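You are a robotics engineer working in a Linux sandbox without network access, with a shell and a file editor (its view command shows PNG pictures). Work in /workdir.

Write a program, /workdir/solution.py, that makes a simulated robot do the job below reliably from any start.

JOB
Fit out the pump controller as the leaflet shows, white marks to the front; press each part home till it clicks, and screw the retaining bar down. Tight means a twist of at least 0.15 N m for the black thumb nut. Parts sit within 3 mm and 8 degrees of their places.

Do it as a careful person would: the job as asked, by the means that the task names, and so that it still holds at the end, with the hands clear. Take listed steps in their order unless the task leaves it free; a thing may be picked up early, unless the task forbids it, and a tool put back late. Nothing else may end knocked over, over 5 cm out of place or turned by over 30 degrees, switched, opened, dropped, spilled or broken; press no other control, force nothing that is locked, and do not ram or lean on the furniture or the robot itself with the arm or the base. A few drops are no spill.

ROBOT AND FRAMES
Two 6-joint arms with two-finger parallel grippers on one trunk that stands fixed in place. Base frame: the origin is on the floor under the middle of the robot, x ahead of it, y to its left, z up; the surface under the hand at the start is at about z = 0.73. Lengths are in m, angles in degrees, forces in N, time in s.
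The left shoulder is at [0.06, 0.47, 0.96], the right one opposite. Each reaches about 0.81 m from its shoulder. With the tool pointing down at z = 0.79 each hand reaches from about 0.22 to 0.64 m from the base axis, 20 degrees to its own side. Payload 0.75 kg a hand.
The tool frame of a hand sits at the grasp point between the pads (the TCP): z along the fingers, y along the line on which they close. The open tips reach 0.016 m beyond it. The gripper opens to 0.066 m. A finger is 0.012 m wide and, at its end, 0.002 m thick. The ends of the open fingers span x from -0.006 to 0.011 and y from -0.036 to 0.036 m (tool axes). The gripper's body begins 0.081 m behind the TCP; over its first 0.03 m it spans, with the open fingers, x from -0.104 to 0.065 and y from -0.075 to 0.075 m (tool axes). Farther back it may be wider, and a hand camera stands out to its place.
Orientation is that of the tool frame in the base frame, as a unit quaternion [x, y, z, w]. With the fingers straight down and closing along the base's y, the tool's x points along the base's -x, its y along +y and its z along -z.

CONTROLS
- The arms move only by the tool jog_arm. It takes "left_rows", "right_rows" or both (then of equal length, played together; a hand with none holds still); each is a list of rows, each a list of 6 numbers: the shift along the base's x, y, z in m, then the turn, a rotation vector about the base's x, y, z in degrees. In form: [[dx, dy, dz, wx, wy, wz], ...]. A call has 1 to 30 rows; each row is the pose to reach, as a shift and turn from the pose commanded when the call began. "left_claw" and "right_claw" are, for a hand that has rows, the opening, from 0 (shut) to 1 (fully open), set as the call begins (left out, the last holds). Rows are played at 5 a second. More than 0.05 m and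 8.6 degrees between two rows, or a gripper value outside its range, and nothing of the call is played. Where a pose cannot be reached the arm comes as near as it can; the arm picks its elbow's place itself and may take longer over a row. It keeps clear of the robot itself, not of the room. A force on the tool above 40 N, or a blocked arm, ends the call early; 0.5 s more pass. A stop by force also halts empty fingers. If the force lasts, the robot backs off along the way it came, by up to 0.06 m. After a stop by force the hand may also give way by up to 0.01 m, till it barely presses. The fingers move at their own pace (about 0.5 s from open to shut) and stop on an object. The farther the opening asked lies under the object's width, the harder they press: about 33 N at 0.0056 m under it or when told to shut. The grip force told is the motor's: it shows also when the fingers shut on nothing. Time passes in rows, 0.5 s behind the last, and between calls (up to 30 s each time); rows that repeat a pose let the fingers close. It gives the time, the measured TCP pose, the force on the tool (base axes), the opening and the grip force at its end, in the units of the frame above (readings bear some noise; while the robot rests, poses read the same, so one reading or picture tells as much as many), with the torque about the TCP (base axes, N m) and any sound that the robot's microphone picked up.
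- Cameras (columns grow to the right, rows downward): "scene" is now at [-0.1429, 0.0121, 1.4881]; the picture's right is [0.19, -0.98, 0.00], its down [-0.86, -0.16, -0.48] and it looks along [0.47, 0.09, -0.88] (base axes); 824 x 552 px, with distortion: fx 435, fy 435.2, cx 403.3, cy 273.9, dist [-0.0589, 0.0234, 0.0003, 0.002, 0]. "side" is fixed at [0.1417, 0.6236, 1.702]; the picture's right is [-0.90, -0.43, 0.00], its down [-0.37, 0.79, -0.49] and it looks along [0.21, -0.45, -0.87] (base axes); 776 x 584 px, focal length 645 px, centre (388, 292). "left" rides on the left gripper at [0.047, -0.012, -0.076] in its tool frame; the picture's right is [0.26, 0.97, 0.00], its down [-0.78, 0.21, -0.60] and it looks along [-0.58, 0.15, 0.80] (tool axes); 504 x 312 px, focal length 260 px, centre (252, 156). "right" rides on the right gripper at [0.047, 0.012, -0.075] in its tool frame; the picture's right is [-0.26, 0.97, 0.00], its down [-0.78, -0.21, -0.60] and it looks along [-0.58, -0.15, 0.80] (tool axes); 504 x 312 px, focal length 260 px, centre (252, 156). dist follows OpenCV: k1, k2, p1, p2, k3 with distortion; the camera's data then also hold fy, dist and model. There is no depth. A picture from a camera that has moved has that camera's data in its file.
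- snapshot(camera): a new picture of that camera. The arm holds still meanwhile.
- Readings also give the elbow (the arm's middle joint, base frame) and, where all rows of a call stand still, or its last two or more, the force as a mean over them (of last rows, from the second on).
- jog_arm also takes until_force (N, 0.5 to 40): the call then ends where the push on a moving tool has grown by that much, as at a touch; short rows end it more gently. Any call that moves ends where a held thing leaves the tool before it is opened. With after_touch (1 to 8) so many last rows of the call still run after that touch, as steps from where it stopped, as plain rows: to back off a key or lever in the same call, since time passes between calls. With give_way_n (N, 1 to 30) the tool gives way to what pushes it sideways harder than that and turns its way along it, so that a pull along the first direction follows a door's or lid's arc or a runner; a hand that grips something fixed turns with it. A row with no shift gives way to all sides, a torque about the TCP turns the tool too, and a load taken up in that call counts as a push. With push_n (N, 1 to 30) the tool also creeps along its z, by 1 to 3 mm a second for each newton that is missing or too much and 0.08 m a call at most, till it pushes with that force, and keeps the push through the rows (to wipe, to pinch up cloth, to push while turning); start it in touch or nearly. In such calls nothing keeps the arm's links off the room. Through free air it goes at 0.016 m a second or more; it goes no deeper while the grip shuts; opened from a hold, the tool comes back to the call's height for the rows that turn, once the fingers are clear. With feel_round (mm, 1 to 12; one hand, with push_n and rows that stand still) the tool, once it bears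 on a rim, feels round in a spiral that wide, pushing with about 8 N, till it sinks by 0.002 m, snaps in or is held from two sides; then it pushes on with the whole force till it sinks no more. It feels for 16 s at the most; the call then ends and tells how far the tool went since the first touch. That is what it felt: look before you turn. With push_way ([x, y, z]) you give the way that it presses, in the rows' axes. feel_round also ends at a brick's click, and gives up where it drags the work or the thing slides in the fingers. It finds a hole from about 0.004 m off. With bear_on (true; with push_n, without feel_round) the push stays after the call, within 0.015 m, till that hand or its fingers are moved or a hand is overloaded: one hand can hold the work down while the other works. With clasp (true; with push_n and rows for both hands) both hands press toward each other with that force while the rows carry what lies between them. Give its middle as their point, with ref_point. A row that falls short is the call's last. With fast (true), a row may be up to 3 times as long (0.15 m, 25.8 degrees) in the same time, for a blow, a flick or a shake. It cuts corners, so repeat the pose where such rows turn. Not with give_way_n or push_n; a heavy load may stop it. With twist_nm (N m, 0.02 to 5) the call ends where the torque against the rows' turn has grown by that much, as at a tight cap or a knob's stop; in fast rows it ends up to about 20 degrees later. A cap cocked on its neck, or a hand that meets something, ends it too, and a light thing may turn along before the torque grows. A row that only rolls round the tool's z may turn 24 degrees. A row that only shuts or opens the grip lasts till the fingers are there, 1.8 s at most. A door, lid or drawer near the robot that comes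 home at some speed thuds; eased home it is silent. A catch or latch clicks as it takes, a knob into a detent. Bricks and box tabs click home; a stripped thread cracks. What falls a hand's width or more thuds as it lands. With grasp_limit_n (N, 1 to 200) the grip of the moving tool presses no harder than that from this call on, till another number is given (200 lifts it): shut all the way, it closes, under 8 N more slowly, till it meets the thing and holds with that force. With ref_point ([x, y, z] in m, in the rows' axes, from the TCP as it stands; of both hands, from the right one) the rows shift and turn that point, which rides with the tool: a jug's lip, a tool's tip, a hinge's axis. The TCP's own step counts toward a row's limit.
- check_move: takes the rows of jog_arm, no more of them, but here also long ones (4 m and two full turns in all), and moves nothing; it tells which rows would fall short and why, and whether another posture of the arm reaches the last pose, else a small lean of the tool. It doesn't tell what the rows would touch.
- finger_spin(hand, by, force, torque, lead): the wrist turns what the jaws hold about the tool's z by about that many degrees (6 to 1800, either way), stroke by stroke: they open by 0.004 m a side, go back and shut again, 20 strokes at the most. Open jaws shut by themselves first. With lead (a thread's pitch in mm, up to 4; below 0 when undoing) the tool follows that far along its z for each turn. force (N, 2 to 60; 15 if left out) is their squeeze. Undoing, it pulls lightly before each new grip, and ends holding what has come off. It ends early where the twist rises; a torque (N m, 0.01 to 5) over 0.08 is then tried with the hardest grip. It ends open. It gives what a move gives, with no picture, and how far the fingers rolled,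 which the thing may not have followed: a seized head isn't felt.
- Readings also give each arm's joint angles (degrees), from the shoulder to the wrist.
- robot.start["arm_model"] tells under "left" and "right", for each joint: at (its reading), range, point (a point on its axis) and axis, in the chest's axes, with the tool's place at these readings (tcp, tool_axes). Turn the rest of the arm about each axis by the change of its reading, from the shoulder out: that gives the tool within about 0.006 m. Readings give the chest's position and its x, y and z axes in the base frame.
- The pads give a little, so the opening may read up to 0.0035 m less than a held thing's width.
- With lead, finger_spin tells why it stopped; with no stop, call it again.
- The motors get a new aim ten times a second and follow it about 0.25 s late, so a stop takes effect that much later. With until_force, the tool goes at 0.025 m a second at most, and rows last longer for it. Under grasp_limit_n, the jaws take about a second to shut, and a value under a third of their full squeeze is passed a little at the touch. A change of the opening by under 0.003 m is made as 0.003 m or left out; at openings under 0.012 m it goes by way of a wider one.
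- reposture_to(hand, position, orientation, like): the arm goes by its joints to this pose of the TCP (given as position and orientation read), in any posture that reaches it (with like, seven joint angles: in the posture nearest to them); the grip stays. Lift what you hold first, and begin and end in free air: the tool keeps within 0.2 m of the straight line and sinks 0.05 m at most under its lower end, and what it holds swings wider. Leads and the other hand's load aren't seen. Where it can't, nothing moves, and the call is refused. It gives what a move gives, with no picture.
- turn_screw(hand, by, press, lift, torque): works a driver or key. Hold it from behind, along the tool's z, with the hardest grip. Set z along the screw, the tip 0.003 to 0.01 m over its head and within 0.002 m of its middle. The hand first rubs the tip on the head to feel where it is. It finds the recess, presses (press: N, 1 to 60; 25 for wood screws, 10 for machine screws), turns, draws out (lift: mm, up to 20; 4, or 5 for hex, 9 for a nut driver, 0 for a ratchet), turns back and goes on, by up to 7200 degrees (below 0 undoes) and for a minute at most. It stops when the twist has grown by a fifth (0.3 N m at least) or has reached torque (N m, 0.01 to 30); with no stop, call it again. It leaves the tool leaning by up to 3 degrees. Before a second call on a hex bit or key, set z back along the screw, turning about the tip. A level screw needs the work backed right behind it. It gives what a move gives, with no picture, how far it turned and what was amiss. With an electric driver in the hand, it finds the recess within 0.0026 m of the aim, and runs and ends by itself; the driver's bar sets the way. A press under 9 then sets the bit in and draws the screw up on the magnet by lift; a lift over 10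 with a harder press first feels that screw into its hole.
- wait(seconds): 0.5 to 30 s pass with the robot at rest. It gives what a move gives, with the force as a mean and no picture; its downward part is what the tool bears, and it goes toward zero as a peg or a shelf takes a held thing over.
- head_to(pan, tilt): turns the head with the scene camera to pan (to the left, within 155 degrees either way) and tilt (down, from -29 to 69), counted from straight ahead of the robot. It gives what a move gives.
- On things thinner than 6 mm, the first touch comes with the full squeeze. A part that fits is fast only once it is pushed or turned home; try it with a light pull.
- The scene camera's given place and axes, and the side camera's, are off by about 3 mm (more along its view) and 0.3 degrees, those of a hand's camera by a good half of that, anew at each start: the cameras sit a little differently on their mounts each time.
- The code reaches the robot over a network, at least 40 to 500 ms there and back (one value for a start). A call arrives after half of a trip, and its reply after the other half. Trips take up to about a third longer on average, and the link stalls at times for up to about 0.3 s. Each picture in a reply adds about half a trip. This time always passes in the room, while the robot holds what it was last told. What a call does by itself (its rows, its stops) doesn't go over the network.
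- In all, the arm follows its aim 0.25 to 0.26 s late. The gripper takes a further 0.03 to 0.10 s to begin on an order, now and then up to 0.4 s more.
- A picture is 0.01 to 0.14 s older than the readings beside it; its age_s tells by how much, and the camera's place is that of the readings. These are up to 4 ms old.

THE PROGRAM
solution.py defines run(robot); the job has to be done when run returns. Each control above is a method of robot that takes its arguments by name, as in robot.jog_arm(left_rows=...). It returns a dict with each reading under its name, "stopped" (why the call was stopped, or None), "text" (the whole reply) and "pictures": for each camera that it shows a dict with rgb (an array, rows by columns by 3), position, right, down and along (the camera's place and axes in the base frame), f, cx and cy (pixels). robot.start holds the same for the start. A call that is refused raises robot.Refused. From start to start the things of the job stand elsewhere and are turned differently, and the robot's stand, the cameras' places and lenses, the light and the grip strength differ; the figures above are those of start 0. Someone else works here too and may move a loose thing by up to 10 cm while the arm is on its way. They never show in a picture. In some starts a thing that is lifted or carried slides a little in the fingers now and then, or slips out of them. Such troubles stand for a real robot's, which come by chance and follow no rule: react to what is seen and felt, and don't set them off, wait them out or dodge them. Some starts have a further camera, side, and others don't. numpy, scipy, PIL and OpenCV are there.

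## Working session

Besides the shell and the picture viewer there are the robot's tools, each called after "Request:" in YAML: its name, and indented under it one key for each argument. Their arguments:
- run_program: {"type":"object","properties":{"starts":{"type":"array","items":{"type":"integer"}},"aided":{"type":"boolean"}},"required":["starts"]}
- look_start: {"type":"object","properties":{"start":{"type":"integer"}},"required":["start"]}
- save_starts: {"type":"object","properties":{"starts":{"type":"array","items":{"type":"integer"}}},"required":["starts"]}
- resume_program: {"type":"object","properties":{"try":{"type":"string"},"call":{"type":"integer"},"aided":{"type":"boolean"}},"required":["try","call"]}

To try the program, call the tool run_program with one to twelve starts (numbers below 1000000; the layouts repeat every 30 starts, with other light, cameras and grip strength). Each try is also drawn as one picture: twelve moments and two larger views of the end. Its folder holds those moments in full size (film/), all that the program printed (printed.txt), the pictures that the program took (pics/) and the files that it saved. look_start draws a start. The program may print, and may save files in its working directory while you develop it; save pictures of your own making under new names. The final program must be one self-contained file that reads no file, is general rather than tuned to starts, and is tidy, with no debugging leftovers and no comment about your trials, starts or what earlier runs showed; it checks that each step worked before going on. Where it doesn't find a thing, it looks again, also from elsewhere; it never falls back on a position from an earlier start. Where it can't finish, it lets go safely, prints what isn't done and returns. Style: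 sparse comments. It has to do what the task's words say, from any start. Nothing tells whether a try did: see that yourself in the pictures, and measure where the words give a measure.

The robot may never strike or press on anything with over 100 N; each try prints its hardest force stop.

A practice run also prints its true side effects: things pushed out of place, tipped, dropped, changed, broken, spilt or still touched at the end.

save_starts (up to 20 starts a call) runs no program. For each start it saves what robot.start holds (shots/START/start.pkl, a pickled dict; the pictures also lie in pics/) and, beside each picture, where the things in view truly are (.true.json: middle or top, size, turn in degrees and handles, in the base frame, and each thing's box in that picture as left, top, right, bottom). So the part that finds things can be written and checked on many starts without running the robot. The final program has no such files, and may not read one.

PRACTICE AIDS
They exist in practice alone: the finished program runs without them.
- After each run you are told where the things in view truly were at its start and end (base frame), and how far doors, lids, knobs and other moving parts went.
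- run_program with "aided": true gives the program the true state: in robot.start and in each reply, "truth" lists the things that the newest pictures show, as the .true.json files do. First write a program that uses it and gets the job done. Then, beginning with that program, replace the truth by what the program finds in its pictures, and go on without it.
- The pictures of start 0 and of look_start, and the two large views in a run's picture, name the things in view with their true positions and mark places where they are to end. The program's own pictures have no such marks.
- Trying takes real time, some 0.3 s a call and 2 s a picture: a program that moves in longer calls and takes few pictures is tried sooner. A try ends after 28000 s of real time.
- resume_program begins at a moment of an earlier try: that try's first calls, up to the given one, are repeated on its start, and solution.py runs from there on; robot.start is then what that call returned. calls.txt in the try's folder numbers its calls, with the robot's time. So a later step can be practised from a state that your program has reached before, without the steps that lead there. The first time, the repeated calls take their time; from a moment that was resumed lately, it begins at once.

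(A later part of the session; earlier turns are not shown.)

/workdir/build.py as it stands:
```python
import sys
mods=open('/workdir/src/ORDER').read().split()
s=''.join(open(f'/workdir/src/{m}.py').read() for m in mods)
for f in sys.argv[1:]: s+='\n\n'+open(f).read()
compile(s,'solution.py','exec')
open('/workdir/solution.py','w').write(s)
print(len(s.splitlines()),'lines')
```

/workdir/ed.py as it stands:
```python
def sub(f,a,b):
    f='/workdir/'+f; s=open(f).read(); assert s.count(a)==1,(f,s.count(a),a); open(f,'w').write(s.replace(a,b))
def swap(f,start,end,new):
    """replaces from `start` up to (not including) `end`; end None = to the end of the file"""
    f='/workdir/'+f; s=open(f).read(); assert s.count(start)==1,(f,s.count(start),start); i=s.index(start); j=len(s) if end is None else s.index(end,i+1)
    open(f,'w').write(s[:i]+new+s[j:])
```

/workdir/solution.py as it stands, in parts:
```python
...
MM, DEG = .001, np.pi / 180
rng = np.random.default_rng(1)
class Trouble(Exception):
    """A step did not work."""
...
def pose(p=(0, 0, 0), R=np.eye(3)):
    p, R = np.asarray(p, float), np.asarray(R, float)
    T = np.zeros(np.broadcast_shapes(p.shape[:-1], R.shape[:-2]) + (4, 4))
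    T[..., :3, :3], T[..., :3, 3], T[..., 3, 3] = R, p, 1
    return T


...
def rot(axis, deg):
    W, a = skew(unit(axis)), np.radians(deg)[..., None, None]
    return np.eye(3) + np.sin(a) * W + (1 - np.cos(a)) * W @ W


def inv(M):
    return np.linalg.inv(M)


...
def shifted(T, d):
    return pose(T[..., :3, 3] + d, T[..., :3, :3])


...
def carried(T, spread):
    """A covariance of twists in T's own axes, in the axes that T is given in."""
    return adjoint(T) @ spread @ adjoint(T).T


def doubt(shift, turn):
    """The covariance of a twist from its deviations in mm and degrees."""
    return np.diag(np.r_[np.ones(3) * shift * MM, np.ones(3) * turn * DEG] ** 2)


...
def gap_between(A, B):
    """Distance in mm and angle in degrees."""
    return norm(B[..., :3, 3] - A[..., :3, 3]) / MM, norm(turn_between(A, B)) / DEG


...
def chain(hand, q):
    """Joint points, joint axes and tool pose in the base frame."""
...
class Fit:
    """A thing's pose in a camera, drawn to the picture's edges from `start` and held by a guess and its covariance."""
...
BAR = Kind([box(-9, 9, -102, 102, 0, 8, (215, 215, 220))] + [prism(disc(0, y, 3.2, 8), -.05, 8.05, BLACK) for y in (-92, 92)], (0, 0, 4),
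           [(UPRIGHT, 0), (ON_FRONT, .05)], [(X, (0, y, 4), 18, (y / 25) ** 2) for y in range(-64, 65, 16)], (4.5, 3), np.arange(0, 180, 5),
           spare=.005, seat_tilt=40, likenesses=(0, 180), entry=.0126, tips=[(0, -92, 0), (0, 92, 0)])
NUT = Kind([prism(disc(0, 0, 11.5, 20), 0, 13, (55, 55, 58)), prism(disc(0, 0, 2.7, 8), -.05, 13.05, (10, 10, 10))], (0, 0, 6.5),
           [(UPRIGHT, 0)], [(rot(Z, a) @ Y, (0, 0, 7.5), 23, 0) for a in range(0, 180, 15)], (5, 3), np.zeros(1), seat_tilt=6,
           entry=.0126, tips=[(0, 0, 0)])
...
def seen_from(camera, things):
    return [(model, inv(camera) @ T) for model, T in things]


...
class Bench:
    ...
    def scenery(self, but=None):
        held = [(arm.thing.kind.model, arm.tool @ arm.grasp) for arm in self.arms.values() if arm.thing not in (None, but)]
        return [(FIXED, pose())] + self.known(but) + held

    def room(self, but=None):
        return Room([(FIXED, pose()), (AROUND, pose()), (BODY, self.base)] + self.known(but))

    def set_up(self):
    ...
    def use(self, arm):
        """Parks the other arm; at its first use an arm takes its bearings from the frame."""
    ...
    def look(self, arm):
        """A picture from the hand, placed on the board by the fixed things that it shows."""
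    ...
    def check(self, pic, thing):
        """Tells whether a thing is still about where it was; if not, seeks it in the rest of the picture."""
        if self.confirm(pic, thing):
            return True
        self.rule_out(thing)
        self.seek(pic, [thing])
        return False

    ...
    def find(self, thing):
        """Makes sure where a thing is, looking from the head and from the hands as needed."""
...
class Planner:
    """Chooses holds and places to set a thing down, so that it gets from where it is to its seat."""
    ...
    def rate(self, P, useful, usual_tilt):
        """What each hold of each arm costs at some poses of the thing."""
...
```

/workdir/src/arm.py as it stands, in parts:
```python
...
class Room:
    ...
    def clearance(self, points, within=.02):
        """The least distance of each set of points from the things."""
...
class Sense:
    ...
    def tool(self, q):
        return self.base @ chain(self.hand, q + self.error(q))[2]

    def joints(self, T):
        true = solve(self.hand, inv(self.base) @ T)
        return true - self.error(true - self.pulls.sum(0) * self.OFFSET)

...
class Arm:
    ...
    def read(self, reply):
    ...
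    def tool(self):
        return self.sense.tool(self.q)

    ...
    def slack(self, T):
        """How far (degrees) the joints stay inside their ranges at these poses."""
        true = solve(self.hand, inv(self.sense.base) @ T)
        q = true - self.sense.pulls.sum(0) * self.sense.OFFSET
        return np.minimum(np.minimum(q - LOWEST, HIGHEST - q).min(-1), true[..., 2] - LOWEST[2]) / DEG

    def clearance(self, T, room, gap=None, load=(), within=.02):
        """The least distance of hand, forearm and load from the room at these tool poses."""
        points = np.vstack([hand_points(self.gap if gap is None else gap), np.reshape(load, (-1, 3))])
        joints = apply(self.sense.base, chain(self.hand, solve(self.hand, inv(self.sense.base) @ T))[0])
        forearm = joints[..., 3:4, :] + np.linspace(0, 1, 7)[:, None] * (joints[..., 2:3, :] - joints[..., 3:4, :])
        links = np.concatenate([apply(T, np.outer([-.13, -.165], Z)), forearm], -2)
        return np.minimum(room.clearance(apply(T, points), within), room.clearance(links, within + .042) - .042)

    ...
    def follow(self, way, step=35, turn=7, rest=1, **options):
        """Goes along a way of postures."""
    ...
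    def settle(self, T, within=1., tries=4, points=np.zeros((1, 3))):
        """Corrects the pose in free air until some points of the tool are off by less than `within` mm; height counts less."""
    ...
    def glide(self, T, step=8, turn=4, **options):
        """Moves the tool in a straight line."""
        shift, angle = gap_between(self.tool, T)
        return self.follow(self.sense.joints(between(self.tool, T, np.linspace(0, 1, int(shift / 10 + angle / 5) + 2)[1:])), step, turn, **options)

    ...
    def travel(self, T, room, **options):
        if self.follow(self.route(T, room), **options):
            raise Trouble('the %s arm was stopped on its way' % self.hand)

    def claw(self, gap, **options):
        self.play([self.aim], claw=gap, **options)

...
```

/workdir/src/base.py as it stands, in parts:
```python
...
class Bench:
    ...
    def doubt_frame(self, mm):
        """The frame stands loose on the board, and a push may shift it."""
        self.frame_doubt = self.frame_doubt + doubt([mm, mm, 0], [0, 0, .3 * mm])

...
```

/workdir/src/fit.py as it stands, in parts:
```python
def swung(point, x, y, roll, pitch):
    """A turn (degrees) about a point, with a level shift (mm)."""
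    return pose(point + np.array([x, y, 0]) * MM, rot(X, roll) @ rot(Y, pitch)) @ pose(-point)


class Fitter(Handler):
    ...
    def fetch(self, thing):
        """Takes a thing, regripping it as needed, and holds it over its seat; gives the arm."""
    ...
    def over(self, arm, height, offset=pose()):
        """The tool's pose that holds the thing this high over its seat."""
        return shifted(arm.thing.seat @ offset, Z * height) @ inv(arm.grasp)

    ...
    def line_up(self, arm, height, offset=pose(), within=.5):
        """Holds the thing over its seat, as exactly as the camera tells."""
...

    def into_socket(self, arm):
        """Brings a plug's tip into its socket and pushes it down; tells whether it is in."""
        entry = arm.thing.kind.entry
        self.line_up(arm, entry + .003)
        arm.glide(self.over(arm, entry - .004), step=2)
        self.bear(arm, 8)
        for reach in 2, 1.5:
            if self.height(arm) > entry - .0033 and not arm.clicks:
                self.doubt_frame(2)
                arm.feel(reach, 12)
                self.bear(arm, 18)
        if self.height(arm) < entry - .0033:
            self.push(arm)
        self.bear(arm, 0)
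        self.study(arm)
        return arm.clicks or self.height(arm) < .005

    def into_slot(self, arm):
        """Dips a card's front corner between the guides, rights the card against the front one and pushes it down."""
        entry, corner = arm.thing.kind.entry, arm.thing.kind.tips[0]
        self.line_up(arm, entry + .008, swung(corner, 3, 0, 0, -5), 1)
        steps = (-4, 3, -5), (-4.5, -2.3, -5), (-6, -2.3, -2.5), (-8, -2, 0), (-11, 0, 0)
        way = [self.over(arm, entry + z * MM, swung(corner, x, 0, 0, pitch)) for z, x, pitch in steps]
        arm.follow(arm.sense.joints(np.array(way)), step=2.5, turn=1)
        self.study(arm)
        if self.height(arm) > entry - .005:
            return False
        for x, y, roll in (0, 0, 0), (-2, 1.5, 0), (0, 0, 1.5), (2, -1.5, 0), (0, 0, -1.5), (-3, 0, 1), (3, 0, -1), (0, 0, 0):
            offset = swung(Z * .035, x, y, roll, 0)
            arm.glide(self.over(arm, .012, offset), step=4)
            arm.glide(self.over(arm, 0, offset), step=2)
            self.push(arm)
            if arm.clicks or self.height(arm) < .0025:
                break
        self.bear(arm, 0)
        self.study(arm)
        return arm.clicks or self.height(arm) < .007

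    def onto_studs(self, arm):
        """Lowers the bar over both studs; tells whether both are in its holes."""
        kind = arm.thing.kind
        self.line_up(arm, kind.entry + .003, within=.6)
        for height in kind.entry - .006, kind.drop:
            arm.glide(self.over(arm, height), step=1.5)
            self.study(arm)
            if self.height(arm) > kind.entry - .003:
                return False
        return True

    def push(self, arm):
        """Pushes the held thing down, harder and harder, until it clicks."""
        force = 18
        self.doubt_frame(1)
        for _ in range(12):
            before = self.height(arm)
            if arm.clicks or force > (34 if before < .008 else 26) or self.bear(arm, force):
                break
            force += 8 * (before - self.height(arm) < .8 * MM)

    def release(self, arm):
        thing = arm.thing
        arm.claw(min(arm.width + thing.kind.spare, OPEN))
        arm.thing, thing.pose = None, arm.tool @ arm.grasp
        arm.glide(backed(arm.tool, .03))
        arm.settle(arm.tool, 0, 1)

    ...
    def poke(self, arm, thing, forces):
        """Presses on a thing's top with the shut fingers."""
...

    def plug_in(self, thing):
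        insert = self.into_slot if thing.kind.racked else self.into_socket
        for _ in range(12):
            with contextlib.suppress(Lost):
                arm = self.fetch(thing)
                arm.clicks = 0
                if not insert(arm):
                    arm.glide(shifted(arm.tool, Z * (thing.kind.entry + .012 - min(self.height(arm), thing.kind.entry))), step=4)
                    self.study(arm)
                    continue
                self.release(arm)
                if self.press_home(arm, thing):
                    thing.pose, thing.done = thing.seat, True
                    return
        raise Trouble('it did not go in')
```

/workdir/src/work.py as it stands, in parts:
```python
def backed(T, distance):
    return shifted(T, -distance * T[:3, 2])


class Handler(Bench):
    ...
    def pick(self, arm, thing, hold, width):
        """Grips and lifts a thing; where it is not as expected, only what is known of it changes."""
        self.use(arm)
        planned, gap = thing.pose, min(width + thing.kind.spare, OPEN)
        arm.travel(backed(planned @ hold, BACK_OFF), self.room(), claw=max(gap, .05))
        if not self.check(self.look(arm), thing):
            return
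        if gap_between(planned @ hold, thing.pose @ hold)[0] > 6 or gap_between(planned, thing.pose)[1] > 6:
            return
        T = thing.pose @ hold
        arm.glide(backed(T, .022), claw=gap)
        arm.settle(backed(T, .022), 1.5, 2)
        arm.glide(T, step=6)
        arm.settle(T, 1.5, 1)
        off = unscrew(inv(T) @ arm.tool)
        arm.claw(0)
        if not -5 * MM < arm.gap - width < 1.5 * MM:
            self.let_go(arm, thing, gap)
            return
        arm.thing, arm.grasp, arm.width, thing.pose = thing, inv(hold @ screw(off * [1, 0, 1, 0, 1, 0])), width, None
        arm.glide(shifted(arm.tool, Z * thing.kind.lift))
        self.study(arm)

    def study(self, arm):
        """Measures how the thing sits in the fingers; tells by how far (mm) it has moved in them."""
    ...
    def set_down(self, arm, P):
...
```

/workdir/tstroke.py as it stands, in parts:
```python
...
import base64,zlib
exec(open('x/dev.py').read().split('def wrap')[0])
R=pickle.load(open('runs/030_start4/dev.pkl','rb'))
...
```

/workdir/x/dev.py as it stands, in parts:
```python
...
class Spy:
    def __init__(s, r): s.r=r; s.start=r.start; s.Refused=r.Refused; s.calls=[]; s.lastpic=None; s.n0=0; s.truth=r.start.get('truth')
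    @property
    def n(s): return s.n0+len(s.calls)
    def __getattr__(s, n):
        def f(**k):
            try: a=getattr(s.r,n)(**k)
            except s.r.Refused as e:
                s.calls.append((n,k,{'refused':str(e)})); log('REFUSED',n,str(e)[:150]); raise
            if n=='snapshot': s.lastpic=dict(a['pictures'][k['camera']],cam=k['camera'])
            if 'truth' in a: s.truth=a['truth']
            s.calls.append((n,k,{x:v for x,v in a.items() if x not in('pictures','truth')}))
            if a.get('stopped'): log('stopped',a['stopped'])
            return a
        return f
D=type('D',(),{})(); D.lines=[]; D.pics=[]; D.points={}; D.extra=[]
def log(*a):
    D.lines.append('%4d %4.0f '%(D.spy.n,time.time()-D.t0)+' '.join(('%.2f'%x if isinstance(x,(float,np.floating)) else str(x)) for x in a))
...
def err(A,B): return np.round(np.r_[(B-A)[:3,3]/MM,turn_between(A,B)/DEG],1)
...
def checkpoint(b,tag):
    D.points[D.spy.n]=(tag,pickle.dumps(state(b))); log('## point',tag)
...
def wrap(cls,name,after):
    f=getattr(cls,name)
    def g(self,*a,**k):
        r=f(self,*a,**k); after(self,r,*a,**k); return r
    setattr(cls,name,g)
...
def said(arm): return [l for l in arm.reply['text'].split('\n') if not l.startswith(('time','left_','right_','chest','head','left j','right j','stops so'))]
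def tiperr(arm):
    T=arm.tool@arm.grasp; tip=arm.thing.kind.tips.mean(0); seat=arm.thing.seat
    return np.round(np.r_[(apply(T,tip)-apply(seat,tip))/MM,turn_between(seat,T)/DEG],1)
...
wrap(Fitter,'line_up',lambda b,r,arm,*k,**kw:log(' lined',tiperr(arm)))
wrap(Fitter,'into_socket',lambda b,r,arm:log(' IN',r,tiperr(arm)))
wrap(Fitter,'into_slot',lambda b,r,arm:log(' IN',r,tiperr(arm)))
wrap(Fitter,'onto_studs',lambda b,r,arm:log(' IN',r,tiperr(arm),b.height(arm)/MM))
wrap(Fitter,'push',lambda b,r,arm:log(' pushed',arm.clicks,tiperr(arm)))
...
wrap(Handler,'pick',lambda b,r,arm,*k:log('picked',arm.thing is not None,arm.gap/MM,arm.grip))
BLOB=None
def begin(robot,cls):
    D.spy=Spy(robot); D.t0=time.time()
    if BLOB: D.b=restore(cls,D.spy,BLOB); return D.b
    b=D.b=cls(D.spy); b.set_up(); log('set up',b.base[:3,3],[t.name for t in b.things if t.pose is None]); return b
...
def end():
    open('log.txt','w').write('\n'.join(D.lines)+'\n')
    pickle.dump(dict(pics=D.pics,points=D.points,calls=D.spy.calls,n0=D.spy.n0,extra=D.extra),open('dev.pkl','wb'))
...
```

```bash
cd /workdir && cat src/find.py; sed -n '/^class Fit/,$p' src/solids.py
```

```text
TABLE_Z = .73


def find_frame(pic):
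    """The frame's pose in the base frame and how well it fits, from a picture of the scene camera."""
    x, y = np.meshgrid(np.arange(.1, .9, .004), np.arange(-.7, .7, .004), indexing='ij')
    px = pic.pixels(apply(inv(pic.told), np.stack([x, y, x * 0 + TABLE_Z + .034], -1)))
    r, g, b = np.moveaxis(pic.sample(px, pic.rgb).astype('f4'), -1, 0)
    green = ((g > 1.25 * r + 4) & (g > 1.12 * b + 4) & pic.shows(px)).astype('f4')
    u, v = np.meshgrid(*[np.arange(-.2, .201, .004)] * 2, indexing='ij')
    guesses = []
    for yaw in range(-45, 46, 5):
        out = (np.abs(np.stack([u, v], -1) @ rot(Z, yaw)[:2, :2]) - [.075, .165]).max(-1)
        match = cv2.filter2D(green, -1, (1. * (out < .02) - 2 * (out < .02) * (out > 0)).astype('f4'), borderType=cv2.BORDER_CONSTANT)
        guesses.append((match.max(), yaw, x.flat[match.argmax()], y.flat[match.argmax()]))
    fits = [best_fit(pic, [(FIXED, inv(pic.told) @ pose([x, y, TABLE_Z + .01], rot(Z, yaw)))], doubt([15, 15, 5], [.3, .3, 3]))
            for _, yaw, x, y in sorted(guesses)[-2:]]
    fit = max(fits, key=lambda f: f.score)
    T = pic.told @ fit.pose
    return pose(T[:3, 3], rot(Z, np.arctan2(T[1, 0], T[0, 0]) / DEG)), fit.score


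def seen_from(camera, things):
    return [(model, inv(camera) @ T) for model, T in things]


class Map:
    """A placed picture seen from above, to find where it shows more than the known things."""
    CELL = 2 * MM

    def __init__(self, pic):
        x, y = np.meshgrid(np.arange(-.24, .21, self.CELL), np.arange(-.56, .56, self.CELL), indexing='ij')
        self.pic, self.points = pic, np.stack([x, y, x * 0 + .012], -1)
        q = apply(inv(pic.place), self.points)
        self.px = pic.pixels(q)
        shown = pic.shows(self.px) & (q[..., 2] > .02)
        due = np.zeros(q.shape, 'f4')
        due[shown] = np.nan_to_num(np.vstack([trace([(pic.fixed, inv(pic.place))], rays)[1] for rays in np.array_split(unit(q[shown]), 8)]))
        tone = np.log(pic.sample(self.px, cv2.GaussianBlur(pic.rgb.astype('f4'), (0, 0), .7)) + 20) - pic.cast
        self.strange = shown * np.clip(norm(tone - np.log(due + 20)) / .5 - 1, 0, .3)
        for colour in BLUE, TABLE, GREEN:
            ground = cv2.erode(np.all(due == colour, -1).astype('u1'), np.ones((3, 3))) > 0
            if ground.any():
                off = tone - np.median(tone[ground], 0)
                around = np.where(ground[..., None], off, rng.normal(size=tone.shape) * .3)
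                off -= (cv2.medianBlur(np.clip(around * 128 + 128, 0, 255).astype('u1'), 61) - 128.) / 128
                light = off.mean(-1)
                self.strange[ground] = np.clip(np.hypot(norm(off - light[..., None]) / .11, light / .28) - .6, 0, 1)[ground]
        self.strange[(np.abs(y - .064) < .11) & (np.abs(x - .03) < .11)] *= .3
        r, g, b = np.moveaxis(tone, -1, 0)
        green, amber, dark, pale = (np.clip(value + .5, 0, 1) for value in (
            (g - np.maximum(r, b) - .18) / .15, (r - b - .6) / .25, (4.7 - tone.max(-1)) / .2, (.27 - np.abs(r - b - .03)) / .15))
        plain = pale * (1 - green)
        self.looks = {'green': (green, 9, .5), 'amber': (amber, 11, .3), 'grey': (plain * (1 - dark), 9, 1.2),
                      'steel': ((1 - green) * (1 - amber) * (1 - .3 * dark), 26, .2), 'black': (dark * plain, 8, 1.2),
                      'card': (1 - plain * (1 - dark), 38, .3), 'bar': (plain * (1 - dark), 60, 0)}

    def blobs(self, look, known, last_seen):
        """The likeliest places of a part with this look."""
        share, radius, apart = self.looks[look]
        share = share * self.strange
        for model, T in known:
            share = share * (self.pic.sample(self.px, self.pic.cover(model, inv(self.pic.place) @ T, 2).astype('u1')) == 0)
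        inner, outer = (cv2.GaussianBlur(share.astype('f4'), (0, 0), k * radius * MM / self.CELL) for k in (.55, 1.4))
        match = (inner - apart * outer) * np.clip(1.2 - (np.abs(self.points[..., :2] - [-.03, 0]) - [.165, .44]).max(-1) / .1, .3, 1)
        tops = np.flatnonzero((match > .06) & (match == cv2.dilate(match, np.ones((radius + 1,) * 2))))
        if last_seen is not None:
            match *= 1 + (norm(self.points - last_seen) < .12)
        return self.points.reshape(-1, 3)[tops[np.argsort(-match.flat[tops])]]


def colour_cast(pic, things):
    """How much brighter each colour of the picture is than that of the model, as a logarithm."""
    px = np.c_[tuple(grid(*[np.linspace(4, n - 5, 40) for n in pic.size]))]
    px = px[pic.shows(px)]
    due = trace(seen_from(pic.place, things), pic.rays(px))[1]
    ground = np.all(due == BLUE, 1) | np.all(due == GREEN, 1)
    return np.median(np.log((pic.sample(px, pic.rgb)[ground] + 20.) / (due[ground] + 20)), 0) if ground.sum() > 25 else np.zeros(3)


def at_centre(kind, T, shift, turn):
    """A covariance in a part's own axes from deviations along and about the board's axes at its centre."""
    return carried(inv(T) @ pose(apply(T, kind.centre)), doubt(shift, turn))


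def grounded(pic, kind, T):
    """The pose moved along the line of sight until the part touches the fixed things."""
    poses = shifted(T, np.outer(np.arange(-15, 15, .25) * MM, unit(apply(T, kind.centre) - pic.place[:3, 3])))
    touching = pic.fixed.distance(apply(poses, kind.skin), MM).min(1) < -.1 * MM
    return poses[touching.argmax() if touching.any() else -1]


def colour_match(pic, things):
    """How far the visible surfaces of the first thing have their colours, whatever the shading."""
    model, T = things[0]
    px = np.argwhere(pic.cover(model, T, 0) & ~pic.hidden)[:, ::-1]
    px = px[::len(px) // 900 + 1]
    _, due, _, thing = trace(things, pic.rays(px))
    px, due = px[thing == 0], due[thing == 0]
    if len(px) < 20:
        return 0
    off = np.log(pic.sample(px, pic.rgb) + 20.) - pic.cast - np.log(due + 20)
    light = off.mean(1)
    _, which, counts = np.unique(due, axis=0, return_inverse=True, return_counts=True)
    return np.average(np.exp(-.5 * (norm(off - light[:, None]) / .25) ** 2 - .5 * ((light + .15) / .5) ** 4), weights=counts[which.ravel()] ** -.6)


def rest_fit(pic, kind, T, others):
    """The fit of a part near a pose: standing in the rack, lying as flat as that, or leaning on something."""
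    def fit_near(T, spread, spans, odd):
        things, spread = seen_from(pic.place, [(kind.model, T)] + others), spread + carried(inv(T), pic.spread)
        fit = Fit(pic, things, spread, spans=spans) if spans else best_fit(pic, things, spread)
        fit.on_board, fit.colour = pic.place @ fit.pose, colour_match(pic, [(kind.model, fit.pose)] + things[1:])
        sunk = -pic.fixed.distance(apply(fit.on_board, kind.skin), MM).min() / MM
        fit.merit = fit.score + .5 * fit.colour - .003 * fit.surprise - odd - .04 * np.clip(sunk - 1, 0, 5)
        return fit

    if kind.racked and T[2, 2] > .9:
        return fit_near(T, doubt([2, .6, .5], [2, .5, .8]), None, 0)
    flat = fit_near(T, at_centre(kind, T, [3, 3, .3], [.5, .5, 10]), (7, 4, 2.5, 2), 0)
    T = grounded(pic, kind, fit_near(T, at_centre(kind, T, 3, [7, 7, 10]), (7, 4, 2.5), 0).on_board)
    return max(flat, fit_near(T, at_centre(kind, T, [2, 2, .3], 4), (3, 2), .04), key=lambda f: f.merit)


def locate(pic, kind, point, others):
    """The best fit of a part that is seen about at a point, in any of its resting poses."""
    camera = inv(pic.place)
    place = np.r_[point[:2], max(.5 - GROUND.cast(np.r_[point[:2], .5], -Z[None])[0][0], -.01)]
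    blur = float(np.clip(np.round(.0018 * pic.f[0] / norm(apply(camera, place))), 2, 4))
    shifts = np.c_[tuple(grid(*[np.arange(-7, 8) * np.clip(kind.radius / 15, .002, .004)] * 2, [0]))]
    guesses = []
    for R, odd in kind.faces:
        poses = kind.resting(rot(Z, kind.yaws) @ R, place)
        sight = pic.place[:3, 3] - place
        for T in shifted(poses, sight * [1, 1, 0] * (apply(poses[0], kind.centre)[2] - point[2]) / sight[2]):
            edges = Outline(pic, seen_from(pic.place, [(kind.model, T), (GROUND, pose())]), most=60)
            if len(edges.px) > 20:
                px = pic.pixels(apply(camera @ T, edges.points)[:, None] + shifts @ camera[:3, :3].T)
                step = edges.across[:, None] * blur
                r = edges.response(pic.sample(px + step, pic.blurred(blur)) - pic.sample(px - step, pic.blurred(blur)))
                score = edges.weights @ np.where(pic.shows(px), r / (r + 25), .15) / edges.weights.sum()
                guesses.append((score.max() - odd / 2, odd, shifted(T, shifts[score.argmax()])))
    fits = [(rest_fit(pic, kind, T, others), odd) for _, odd, T in sorted(guesses, key=lambda g: -g[0])[:10]]
    return max(fits, key=lambda f: f[0].merit - f[1], default=[None])[0]


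def read_rack(pic, cards):
    """Gives each card the place in the rack, and the way round, whose colours suit it best."""
    stands = cards[0].stands
    suits = np.array([[max(colour_match(pic, seen_from(pic.place, [(card.kind.model, T @ pose(R=rot(X, lean))), (FIXED, pose())]
                                                       + [(card.kind.model, S) for S in stands[::2] if gap_between(S, T)[0] > 1]))
                           for lean in (-1.5, 1.5)) for T in stands] for card in cards]).reshape(len(cards), -1, 2)
    for card, slot in zip(*linear_sum_assignment(-suits.max(2))):
        cards[card].pose = stands[2 * slot + suits[card, slot].argmax()]
class Fit:
    """A thing's pose in a camera, drawn to the picture's edges from `start` and held by a guess and its covariance."""

    def __init__(self, pic, things, spread, start=None, spans=(4, 2.5, 2), edges_of=Outline):
        model, guess = things[0]
        self.pose, self.score, self.length, self.knowledge = guess if start is None else start, 0, 0, np.zeros((6, 6))
        for span in spans:
            edges = edges_of(pic, [(model, self.pose)] + things[1:])
            if len(edges.px) < 12:
                self.score = 0
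                break
            offset, strength = edges.peaks(pic, span)
            J, away, d = edge_rates(pic, self.pose, edges), unscrew(inv(guess) @ self.pose), np.zeros(6)
            self.length = len(np.unique(np.rint(edges.px / 4), axis=0)) * 3
            weights = edges.weights * min(self.length / 5, 150) / len(J)
            for width in np.geomspace(span / 1.5, max(.7, span / 4), 5):
                drawn, firm = pull(offset, strength, J @ d, width)
                self.knowledge, push = J.T @ (J * (firm * weights)[:, None]), J.T @ (firm * weights * drawn)
                d = np.linalg.solve(self.knowledge + inv(spread), push - np.linalg.solve(spread, away))
            self.pose = self.pose @ screw(d)
            self.score = pull(offset, strength, J @ d, .7)[1] @ weights / weights.sum()
        away = unscrew(inv(guess) @ self.pose)
        self.surprise = away @ np.linalg.solve(spread, away)
        self.noise = inv(self.knowledge + inv(doubt(100, 30)))
        self.measured = self.pose @ screw(self.noise @ np.linalg.solve(spread, away))


def best_fit(pic, things, spread, keep=2):
    fits = [Fit(pic, things, spread, start) for start in search(pic, things, spread, keep) + [None]]
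    return max(fits, key=lambda f: f.score - .002 * f.surprise)
```

```bash
cd /workdir && cat > src/nuts.py <<'E'


PITCH, NUT_GAP = .0008, .023 + NUT.spare


class Finisher(Fitter):
    """Lays the bar on its posts and screws the thumb nuts down, in strokes of the whole hand round the stud."""

    def onto_studs(self, arm, offset):
        """Lowers the bar over both studs; tells whether both are in its holes."""
        self.line_up(arm, BAR.entry + .003, offset, .6)
        for height in BAR.entry - .006, BAR.drop:
            arm.glide(self.over(arm, height, offset), step=1.5)
            self.study(arm)
            if self.height(arm) > min(BAR.entry - .003, height + .006):
                return False
        return True

    def lies_home(self, arm, bar):
        """Tells whether the bar lies on both posts, if need be after a nudge."""
        for nudged in False, True:
            pic = self.look(arm)
            rise = self.rise(pic, bar)
            if rise is not None and rise < .0025:
                return True
            if not nudged:
                self.poke(arm, bar, (8,))
        self.check(pic, bar)
        return False

    def round_stud(self, nut, hold, angles, heights):
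        return shifted(nut.seat @ pose(R=rot(Z, angles)), np.multiply.outer(heights, Z)) @ hold

    def stroke(self, arm, nut, hold, lowest):
        """The longest clockwise run of angles through which the arm can turn a hold."""
        angles = np.arange(360, -360, -6.)
        low, high = (self.round_stud(nut, hold, angles, height) for height in (lowest, NUT.entry + .006))
        free = np.minimum(arm.slack(low), arm.slack(high)) > 2
        free[1:] &= np.abs(np.diff(arm.sense.joints(low), axis=0)).max(1) < 20 * DEG
        if free.any():
            free[free] = arm.clearance(low[free], self.room(nut), NUT_GAP) > .0015
        ends = np.flatnonzero(np.diff(np.r_[0, free, 0])).reshape(-1, 2)
        return max((angles[a:b] for a, b in ends), key=len, default=angles[:0])

    def turn(self, arm, nut, hold, angles, heights, **options):
        return arm.follow(arm.sense.joints(self.round_stud(nut, hold, angles, heights)), turn=8, **options)

    def onto_stud(self, arm, offset):
        """Sets a nut on the stud's tip and turns it; tells whether it has sunk onto it."""
        nut = arm.thing
        angles = self.stroke(arm, nut, inv(arm.grasp), NUT.drop)[:30]
        if len(angles) < 2:
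            angles = np.zeros(2)
        start = offset @ pose(R=rot(Z, angles[0]))
        arm.travel(self.over(arm, NUT.entry + .012, start), self.room())
        self.line_up(arm, NUT.entry + .003, start)
        self.doubt_frame(1)
        arm.glide(self.over(arm, NUT.drop, start), step=1.5)
        self.turn(arm, nut, inv(arm.grasp), angles, NUT.drop)
        return self.height(arm) < NUT.entry - .003

    def nut_height(self, arm, nut):
        """How high the nut stands on its stud, or None if it is not there."""
        pic, fits = self.look(arm), []
        for height in np.arange(0, NUT.entry + MM, .002):
            T = shifted(nut.seat, Z * height)
            fits.append(Fit(pic, seen_from(pic.place, [(NUT.model, T)] + self.scenery(nut)), doubt([.2, .2, 1.5], .3) + carried(inv(T), pic.spread)))
        fit = self.last_fit = max(fits, key=lambda f: f.score - .003 * f.surprise)
        return max((pic.place @ fit.pose - nut.seat)[2, 3], 0) if fit.score > .35 else None

    def best_stroke(self, nut):
        """The arm, the hold and the angles that turn a nut best."""
        options = [(arm, hold, self.stroke(arm, nut, hold, 0), cost) for hold, _, cost in zip(*NUT.holds) for arm in self.arms.values()
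                   if hold[1, 1] > .999 and hold[2, 2] < -.45]
        arm, hold, angles, _ = max(options, key=lambda o: 20 * np.log(min(len(o[2]), 45) + .1) - 15 * np.arccos(-o[1][2, 2]) - 3 * o[3] + 2 * (o[0] is self.busy))
        if len(angles) < 4:
            raise Trouble('no hand can turn it')
        return arm, hold, angles

    def screw_down(self, arm, nut):
        """Turns a nut that stands on its stud until it is tight; tells whether it is."""
        arm, hold, angles = self.best_stroke(nut)
        self.use(arm)
        height, turned, seated = max((nut.pose - nut.seat)[2, 3], 0), 0, 0
        arm.travel(backed(self.round_stud(nut, hold, angles[0], height), .025), self.room(), claw=NUT_GAP)
        while turned < 5000:
            height = self.nut_height(arm, nut)
            if height is None or height > NUT.entry - .002:
                self.check(self.look(arm), nut)
                return False
            T = self.round_stud(nut, hold, angles[0], height)
            arm.glide(T)
            arm.settle(T, 1, 2)
            if seated >= 2:
                return self.tighten(arm, nut, hold, angles, height)
            arm.claw(0, grasp_limit_n=12)
            heights = np.maximum(height + PITCH * (angles - angles[0]) / 360, 0) - .5 * MM
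            for some in np.array_split(np.arange(len(angles)), len(angles) // 15 + 1):
                stopped = self.turn(arm, nut, hold, angles[some], heights[some], twist_nm=.2)
                if stopped:
                    break
            seated += bool(stopped) or arm.twist > .15 or turned > 2600
            turned += angles[0] - angles[some[-1]]
            arm.claw(NUT_GAP)
            self.doubt_frame(.5)
            now = np.argmin(gap_between(self.round_stud(nut, hold, angles, 0), arm.tool)[1])
            self.turn(arm, nut, hold, angles[now::-1], heights[now] + MM)
        return False
E
cat > src/main.py <<'E'


class Job(Finisher):
    """The steps of the leaflet."""

    def install(self, thing):
        """Brings a thing to its seat and makes it fast there, trying again where that fails."""
        insert, fasten = {BAR: (self.onto_studs, self.lies_home), NUT: (self.onto_stud, self.screw_down)}.get(
            thing.kind, (self.into_slot if thing.kind.racked else self.into_socket, self.press_home))
        troubles = 0
        for attempt in range(14):
            try:
                arm = self.fetch(thing)
                arm.clicks = 0
                if not insert(arm, pose(rng.normal(size=3) * [1, 1, 0] * .6 * MM * (attempt > 1))):
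                    self.lift_off(arm)
                    continue
                self.release(arm)
                if fasten(arm, thing):
                    thing.pose, thing.done = thing.seat, True
                    return
            except Lost:
                pass
            except (Trouble, self.robot.Refused):
                troubles += 1
                if troubles > 2:
                    raise
                self.back_off()
        raise Trouble('it did not go in')

    def lift_off(self, arm):
        entry = arm.thing.kind.entry
        arm.glide(shifted(arm.tool, Z * (entry + .012 - min(self.height(arm), entry))), step=4)
        self.study(arm)

    def back_off(self):
        """Raises the hand in use a little."""
        if self.busy:
            self.busy.glide(shifted(self.busy.tool, Z * .03))

    def put_away(self, arm):
        """Sets the held thing down at a free place."""
        planner = Planner(self, arm.thing)
        places = planner.places(600)
        costs = planner.rate(places, np.arange(len(planner.holds)) == len(planner.holds) - 1, 50)[:, planner.arms.index(arm), -1]
        for k in np.argsort(costs)[:5]:
            if arm.thing and np.isfinite(costs[k]):
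                with contextlib.suppress(Trouble, Lost):
                    self.set_down(arm, places[k])

    def work(self):
        self.set_up()
        for thing in self.things:
            if not thing.stands:
                with contextlib.suppress(Trouble):
                    self.find(thing)
        for thing in self.things:
            self.install(thing)

    def clear_hands(self):
        if self.busy and self.busy.thing:
            self.put_away(self.busy)
        with contextlib.suppress(Trouble):
            self.use(None)
        self.back_off()


def run(robot):
    job = Job(robot)
    try:
        job.work()
    except (Trouble, robot.Refused) as trouble:
        print('Stopped: %s.' % trouble)
    job.clear_hands()
    left = [thing.name for thing in job.things if not thing.done]
    print('Not done: %s.' % ', '.join(left) if left else 'All parts are fitted and both nuts are tight.')
E
echo "kin solids place arm parts find base plan work fit nuts main" > src/ORDER
python - <<'E'
from ed import *
s=open('src/fit.py').read()
a=s.index('    def onto_studs'); b=s.index('    def push(')
s=s[:a]+s[b:]
s=s[:s.index('\n    def plug_in')]
s=s.replace('''def into_socket(self, arm):''','def into_socket(self, arm, offset):').replace('''        self.line_up(arm, entry + .003)
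        arm.glide(self.over(arm, entry - .004), step=2)''','''        self.line_up(arm, entry + .003, offset)
        arm.glide(self.over(arm, entry - .004, offset), step=2)''')
s=s.replace('def into_slot(self, arm):','def into_slot(self, arm, offset):').replace("self.line_up(arm, entry + .008, swung(corner, 3, 0, 0, -5), 1)","self.line_up(arm, entry + .008, offset @ swung(corner, 3, 0, 0, -5), 1)").replace("way = [self.over(arm, entry + z * MM, swung(corner, x, 0, 0, pitch))","way = [self.over(arm, entry + z * MM, offset @ swung(corner, x, 0, 0, pitch))")
open('src/fit.py','w').write(s)
sub('src/arm.py','''    @property
    def load(self):''','''    @property
    def twist(self):
        """The torque about the vertical that the last joint works against."""
        axis = chain(self.hand, self.q)[2][:3, 2]
        return self.torque @ axis / axis[2]

    @property
    def load(self):''')
sub('src/work.py','''        arm.claw(0)
        if not -5''','''        arm.claw(0, grasp_limit_n=200)
        if not -5''')
s=open('x/dev.py').read()
s=s.replace("wrap(Fitter,'into_socket',lambda b,r,arm:","wrap(Fitter,'into_socket',lambda b,r,arm,o:").replace("wrap(Fitter,'into_slot',lambda b,r,arm:","wrap(Fitter,'into_slot',lambda b,r,arm,o:").replace("wrap(Fitter,'onto_studs',lambda b,r,arm:","wrap(Finisher,'onto_stud',lambda b,r,arm,o:log(' IN',r,tiperr(arm)))\nwrap(Finisher,'onto_studs',lambda b,r,arm,o:")
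s=s.replace("BLOB=None",'''def a_nut(b,r,arm,t):
    D.pics[-1]['show'].append((b.things.index(t),D.pics[-1]['place']@b.last_fit.pose)); D.pics[-1]['tag']+=' nut'
    log('  nut p%d'%(len(D.pics)-1),r and r/MM,b.last_fit.score,err(t.seat,D.pics[-1]['place']@b.last_fit.pose)[:3])
wrap(Finisher,'nut_height',a_nut)
wrap(Finisher,'best_stroke',lambda b,r,t:log('stroke',r[0].hand,np.arccos(-r[1][2,2])/DEG,r[2][0],r[2][-1]))
wrap(Finisher,'turn',lambda b,r,arm,nut,hold,*k,**o:o and log('  turned',err(nut.seat,arm.tool@inv(hold)),arm.force,'tw',arm.twist,arm.gap/MM,arm.grip,said(arm) or ''))
wrap(Fitter,'release',lambda b,r,arm:checkpoint(b,'released'))
wrap(Job,'install',lambda b,r,t:checkpoint(b,'done '+t.name))
wrap(Job,'back_off',lambda b,r:log('BACK OFF',''.join(traceback.format_exc().splitlines(True)[-5:]).replace('\\n','|')[-400:]))
BLOB=None''')
open('x/dev.py','w').write(s)
E
cat > x/e6.py <<'E'
def tighten(self, arm, nut, hold, angles, height):
    checkpoint(self,'seated')
    a=angles[0]
    for grip in 12,18,25,200:
        arm.claw(0, grasp_limit_n=grip)
        for k in range(5):
            if a-3<angles[-1]: break
            a-=3
            arm.follow([arm.sense.joints(self.round_stud(nut,hold,a,height))],rest=2)
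            log('  tight',grip,a,err(nut.seat,arm.tool@inv(hold)),'tw',arm.twist,arm.grip,said(arm) or '')
        arm.claw(NUT_GAP)
    arm.glide(backed(arm.tool,.03))
    self.nut_height(arm,nut)
    return True
Finisher.tighten=tighten
E
cat > x/full.py <<'E'
def run(robot):
    b=None
    try:
        b=begin(robot,Job)
        if not BLOB:
            for t in b.things:
                if not t.stands:
                    with contextlib.suppress(Trouble): b.find(t)
            checkpoint(b,'surveyed')
        for t in b.things:
            if not t.done: b.install(t)
    except Exception: log('FAILED',traceback.format_exc()[-900:])
    try: b.clear_hands()
    except Exception: log('FAILED',traceback.format_exc()[-900:])
    end(); print('not done',[t.name for t in b.things if not t.done][:1])
E
python build.py x/dev.py x/e6.py x/full.py && python -c "exec(open('solution.py').read())"
```

```text
1892 lines
```

Request:
run_program:
  starts: [0,9,14,10,1,3]

```text
start 0: the program ran to its end; ended at 629 s after 254 calls; force stops 0; side effects: none; picture: runs/031_start0/film.png
truly, at the start (base frame, m): retaining bar middle [0.287, 0.41, 0.756], turned -90.0 degrees; red plug-in card middle [0.417, 0.364, 0.793], turned -90.0 degrees; yellow plug-in card middle [0.417, 0.499, 0.793], turned -90.0 degrees; blue plug-in card middle [0.417, 0.411, 0.793], turned 90.0 degrees; black plug-in card middle [0.417, 0.319, 0.793], turned -90.0 degrees; orange plug-in card middle [0.417, 0.454, 0.793], turned -90.0 degrees; supply module middle [0.32, -0.301, 0.76], turned -42.0 degrees; amber relay middle [0.338, -0.108, 0.75], turned 18.0 degrees; amber relay middle [0.241, -0.135, 0.75], turned -10.0 degrees; green terminal plug middle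 [0.292, -0.118, 0.748], turned 179.0 degrees; grey terminal plug middle [0.305, -0.164, 0.748], turned 92.0 degrees; black thumb nut middle [0.254, -0.039, 0.747], turned 102.0 degrees; black thumb nut middle [0.263, 0.069, 0.747], turned 46.0 degrees; controller frame middle [0.392, 0.1, 0.807], turned -90.0 degrees; controller kit board middle [0.362, 0.1, 0.745], turned -90.0 degrees; controller leaflet middle [0.707, 0.328, 0.863], turned -90.0 degrees
truly, at the end (base frame, m): retaining bar middle [0.287, 0.41, 0.756], turned -90.0 degrees; red plug-in card middle [0.417, 0.363, 0.793], turned -90.0 degrees; yellow plug-in card middle [0.417, 0.498, 0.793], turned -90.0 degrees; blue plug-in card middle [0.417, 0.411, 0.793], turned 90.0 degrees; black plug-in card middle [0.417, 0.318, 0.793], turned -90.0 degrees; orange plug-in card middle [0.417, 0.453, 0.793], turned -90.0 degrees; supply module middle [0.32, -0.302, 0.76], turned 5.0 degrees; amber relay middle [0.443, -0.043, 0.788], turned -90.0 degrees; amber relay middle [0.392, -0.043, 0.788], turned -90.0 degrees; green terminal plug middle [0.337, 0.024, 0.779], turned -91.0 degrees; grey terminal plug middle [0.337, -0.036, 0.779], turned -91.0 degrees; black thumb nut middle [0.254, -0.039, 0.747], turned 102.0 degrees; black thumb nut middle [0.263, 0.069, 0.747], turned 46.0 degrees
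254 calls 1047 s
not done ['supply module']

start 9: the program ran to its end; ended at 438 s after 159 calls; force stops 0; side effects: none; picture: runs/031_start9/film.png
truly, at the start (base frame, m): retaining bar middle [0.287, 0.31, 0.756], turned -90.0 degrees; red plug-in card middle [0.417, 0.264, 0.793], turned -90.0 degrees; yellow plug-in card middle [0.417, 0.399, 0.793], turned -90.0 degrees; blue plug-in card middle [0.417, 0.311, 0.793], turned 90.0 degrees; black plug-in card middle [0.417, 0.219, 0.793], turned -90.0 degrees; orange plug-in card middle [0.417, 0.354, 0.793], turned -90.0 degrees; supply module middle [0.551, -0.354, 0.755], turned 0.0 degrees; amber relay middle [0.418, -0.231, 0.75], turned 46.0 degrees; amber relay middle [0.45, -0.342, 0.75], turned 163.0 degrees; green terminal plug middle [0.259, -0.165, 0.748], turned -62.0 degrees; grey terminal plug middle [0.278, -0.094, 0.748], turned 84.0 degrees; black thumb nut middle [0.243, -0.056, 0.747], turned 83.0 degrees; black thumb nut middle [0.275, -0.227, 0.747], turned -179.0 degrees; controller frame middle [0.392, 0.0, 0.807], turned -90.0 degrees; controller kit board middle [0.362, 0.0, 0.745], turned -90.0 degrees; controller leaflet middle [0.707, 0.228, 0.863], turned -90.0 degrees
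truly, at the end (base frame, m): retaining bar middle [0.287, 0.31, 0.756], turned -90.0 degrees; red plug-in card middle [0.417, 0.263, 0.793], turned -90.0 degrees; yellow plug-in card middle [0.417, 0.398, 0.793], turned -90.0 degrees; blue plug-in card middle [0.417, 0.312, 0.793], turned 90.0 degrees; black plug-in card middle [0.417, 0.218, 0.793], turned -90.0 degrees; orange plug-in card middle [0.417, 0.353, 0.793], turned -90.0 degrees; supply module middle [0.552, -0.354, 0.755], turned 0.0 degrees; amber relay middle [0.418, -0.232, 0.75], turned 46.0 degrees; amber relay middle [0.45, -0.342, 0.75], turned 163.0 degrees; green terminal plug middle [0.345, -0.077, 0.779], turned -87.0 degrees; grey terminal plug middle [0.3, -0.14, 0.753], turned -88.0 degrees; black thumb nut middle [0.243, -0.056, 0.747], turned 83.0 degrees; black thumb nut middle [0.275, -0.227, 0.747], turned -179.0 degrees
159 calls 698 s
not done ['grey plug']

start 14: the program ran to its end; ended at 799 s after 346 calls; force stops 0; side effects: none; picture: runs/031_start14/film.png
truly, at the start (base frame, m): retaining bar middle [0.287, 0.51, 0.756], turned -90.0 degrees; red plug-in card middle [0.417, 0.464, 0.793], turned -90.0 degrees; yellow plug-in card middle [0.417, 0.599, 0.793], turned -90.0 degrees; blue plug-in card middle [0.417, 0.511, 0.793], turned 90.0 degrees; black plug-in card middle [0.417, 0.419, 0.793], turned -90.0 degrees; orange plug-in card middle [0.417, 0.554, 0.793], turned -90.0 degrees; supply module middle [0.521, -0.164, 0.76], turned 19.0 degrees; amber relay middle [0.243, 0.06, 0.75], turned 96.0 degrees; amber relay middle [0.42, -0.076, 0.75], turned 25.0 degrees; green terminal plug middle [0.271, 0.001, 0.748], turned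 29.0 degrees; grey terminal plug middle [0.298, -0.091, 0.748], turned 40.0 degrees; black thumb nut middle [0.354, -0.06, 0.747], turned 69.0 degrees; black thumb nut middle [0.436, -0.003, 0.747], turned -154.0 degrees; controller frame middle [0.392, 0.2, 0.807], turned -90.0 degrees; controller kit board middle [0.362, 0.2, 0.745], turned -90.0 degrees
truly, at the end (base frame, m): retaining bar middle [0.287, 0.51, 0.756], turned -90.0 degrees; red plug-in card middle [0.417, 0.463, 0.793], turned -90.0 degrees; yellow plug-in card middle [0.417, 0.598, 0.793], turned -90.0 degrees; blue plug-in card middle [0.417, 0.512, 0.793], turned 90.0 degrees; black plug-in card middle [0.417, 0.418, 0.793], turned -90.0 degrees; orange plug-in card middle [0.417, 0.553, 0.793], turned -90.0 degrees; supply module middle [0.42, 0.12, 0.804], turned -91.0 degrees; amber relay middle [0.392, 0.058, 0.788], turned -90.0 degrees; amber relay middle [0.442, 0.057, 0.789], turned -90.0 degrees; green terminal plug middle [0.337, 0.125, 0.779], turned -90.0 degrees; grey terminal plug middle [0.337, 0.065, 0.779], turned -90.0 degrees; black thumb nut middle [0.354, -0.06, 0.747], turned 69.0 degrees; black thumb nut middle [0.436, -0.003, 0.747], turned -154.0 degrees; controller frame middle [0.392, 0.2, 0.807], turned -90.0 degrees; controller kit board middle [0.362, 0.2, 0.745], turned -90.0 degrees
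346 calls 1295 s
not done ['supply module']

start 10: the program ran to its end; ended at 411 s after 117 calls; force stops 1, the hardest at 53 N; side effects: none; picture: runs/031_start10/film.png
truly, at the start (base frame, m): retaining bar middle [0.337, 0.31, 0.756], turned -90.0 degrees; red plug-in card middle [0.467, 0.264, 0.793], turned -90.0 degrees; yellow plug-in card middle [0.467, 0.399, 0.793], turned -90.0 degrees; blue plug-in card middle [0.467, 0.311, 0.793], turned 90.0 degrees; black plug-in card middle [0.467, 0.219, 0.793], turned -90.0 degrees; orange plug-in card middle [0.467, 0.354, 0.793], turned -90.0 degrees; supply module middle [0.566, -0.398, 0.76], turned -63.0 degrees; amber relay middle [0.333, -0.334, 0.75], turned -87.0 degrees; amber relay middle [0.455, -0.282, 0.75], turned -1.0 degrees; green terminal plug middle [0.308, -0.035, 0.748], turned -177.0 degrees; grey terminal plug middle [0.395, -0.29, 0.748], turned -12.0 degrees; black thumb nut middle [0.367, -0.238, 0.747], turned 178.0 degrees; black thumb nut middle [0.328, -0.213, 0.747], turned 165.0 degrees; controller frame middle [0.442, 0.0, 0.807], turned -90.0 degrees; controller kit board middle [0.412, 0.0, 0.745], turned -90.0 degrees
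truly, at the end (base frame, m): retaining bar middle [0.337, 0.31, 0.756], turned -90.0 degrees; red plug-in card middle [0.467, 0.264, 0.793], turned -90.0 degrees; yellow plug-in card middle [0.468, 0.398, 0.793], turned -90.0 degrees; blue plug-in card middle [0.467, 0.311, 0.793], turned 90.0 degrees; black plug-in card middle [0.467, 0.219, 0.793], turned -90.0 degrees; orange plug-in card middle [0.467, 0.354, 0.793], turned -90.0 degrees; supply module middle [0.566, -0.398, 0.76], turned -63.0 degrees; amber relay middle [0.333, -0.334, 0.75], turned -87.0 degrees; amber relay middle [0.455, -0.282, 0.75], turned -1.0 degrees; green terminal plug middle [0.387, -0.075, 0.779], turned -90.0 degrees; grey terminal plug middle [0.395, -0.29, 0.748], turned -12.0 degrees; black thumb nut middle [0.367, -0.238, 0.747], turned 178.0 degrees; black thumb nut middle [0.328, -0.213, 0.747], turned 165.0 degrees
117 calls 614 s
not done ['grey plug']

start 1: the program ran to its end; ended at 201 s after 83 calls; force stops 0; side effects: none; picture: runs/031_start1/film.png
truly, at the start (base frame, m): retaining bar middle [0.387, 0.31, 0.756], turned -90.0 degrees; red plug-in card middle [0.517, 0.264, 0.793], turned -90.0 degrees; yellow plug-in card middle [0.517, 0.399, 0.793], turned -90.0 degrees; blue plug-in card middle [0.517, 0.311, 0.793], turned 90.0 degrees; black plug-in card middle [0.517, 0.219, 0.793], turned -90.0 degrees; orange plug-in card middle [0.517, 0.354, 0.793], turned -90.0 degrees; supply module middle [0.472, -0.413, 0.76], turned 73.0 degrees; amber relay middle [0.389, -0.328, 0.75], turned -80.0 degrees; amber relay middle [0.504, -0.234, 0.75], turned 171.0 degrees; green terminal plug middle [0.352, -0.019, 0.748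], turned -84.0 degrees; grey terminal plug middle [0.545, -0.33, 0.748], turned -169.0 degrees; black thumb nut middle [0.366, -0.177, 0.747], turned -131.0 degrees; black thumb nut middle [0.435, -0.25, 0.747], turned -130.0 degrees; controller frame middle [0.492, 0.0, 0.807], turned -90.0 degrees; controller kit board middle [0.462, 0.0, 0.745], turned -90.0 degrees
truly, at the end (base frame, m): retaining bar middle [0.387, 0.31, 0.756], turned -90.0 degrees; red plug-in card middle [0.517, 0.264, 0.793], turned -90.0 degrees; yellow plug-in card middle [0.517, 0.399, 0.793], turned -90.0 degrees; blue plug-in card middle [0.517, 0.311, 0.793], turned 90.0 degrees; black plug-in card middle [0.517, 0.219, 0.793], turned -90.0 degrees; orange plug-in card middle [0.517, 0.354, 0.793], turned -90.0 degrees; supply module middle [0.472, -0.413, 0.76], turned 73.0 degrees; amber relay middle [0.389, -0.328, 0.75], turned -80.0 degrees; amber relay middle [0.504, -0.235, 0.75], turned 171.0 degrees; green terminal plug middle [0.437, -0.075, 0.779], turned -90.0 degrees; grey terminal plug middle [0.545, -0.33, 0.748], turned -169.0 degrees; black thumb nut middle [0.366, -0.177, 0.747], turned -131.0 degrees; black thumb nut middle [0.435, -0.25, 0.747], turned -130.0 degrees
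83 calls 342 s
not done ['grey plug']

start 3: the program ran to its end; ended at 1825 s after 854 calls; force stops 1, the hardest at 40 N; side effects: none; picture: runs/031_start3/film.png
truly, at the start (base frame, m): retaining bar middle [0.487, 0.31, 0.756], turned -90.0 degrees; red plug-in card middle [0.617, 0.264, 0.793], turned -90.0 degrees; yellow plug-in card middle [0.617, 0.399, 0.793], turned -90.0 degrees; blue plug-in card middle [0.617, 0.311, 0.793], turned 90.0 degrees; black plug-in card middle [0.617, 0.219, 0.793], turned -90.0 degrees; orange plug-in card middle [0.617, 0.354, 0.793], turned -90.0 degrees; supply module middle [0.679, -0.38, 0.772], turned -64.0 degrees; amber relay middle [0.619, -0.247, 0.75], turned -77.0 degrees; amber relay middle [0.549, -0.248, 0.75], turned 151.0 degrees; green terminal plug middle [0.478, -0.088, 0.748], turned 125.0 degrees; grey terminal plug middle [0.439, -0.289, 0.748], turned -85.0 degrees; black thumb nut middle [0.505, -0.318, 0.747], turned -95.0 degrees; black thumb nut middle [0.564, -0.35, 0.747], turned -34.0 degrees; controller frame middle [0.592, 0.0, 0.807], turned -90.0 degrees; controller kit board middle [0.562, 0.0, 0.745], turned -90.0 degrees
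truly, at the end (base frame, m): retaining bar middle [0.487, 0.31, 0.756], turned -90.0 degrees; red plug-in card middle [0.592, 0.128, 0.819], turned -90.0 degrees; yellow plug-in card middle [0.592, 0.095, 0.819], turned -90.0 degrees; blue plug-in card middle [0.617, 0.312, 0.793], turned 90.0 degrees; black plug-in card middle [0.617, 0.218, 0.793], turned -90.0 degrees; orange plug-in card middle [0.617, 0.353, 0.793], turned -90.0 degrees; supply module middle [0.62, -0.08, 0.798], turned -90.0 degrees; amber relay middle [0.643, -0.142, 0.788], turned -91.0 degrees; amber relay middle [0.592, -0.143, 0.788], turned -90.0 degrees; green terminal plug middle [0.537, -0.075, 0.779], turned -90.0 degrees; grey terminal plug middle [0.537, -0.135, 0.779], turned -90.0 degrees; black thumb nut middle [0.506, -0.318, 0.747], turned -95.0 degrees; black thumb nut middle [0.565, -0.35, 0.747], turned -34.0 degrees
854 calls 2742 s
not done ['blue card']
```

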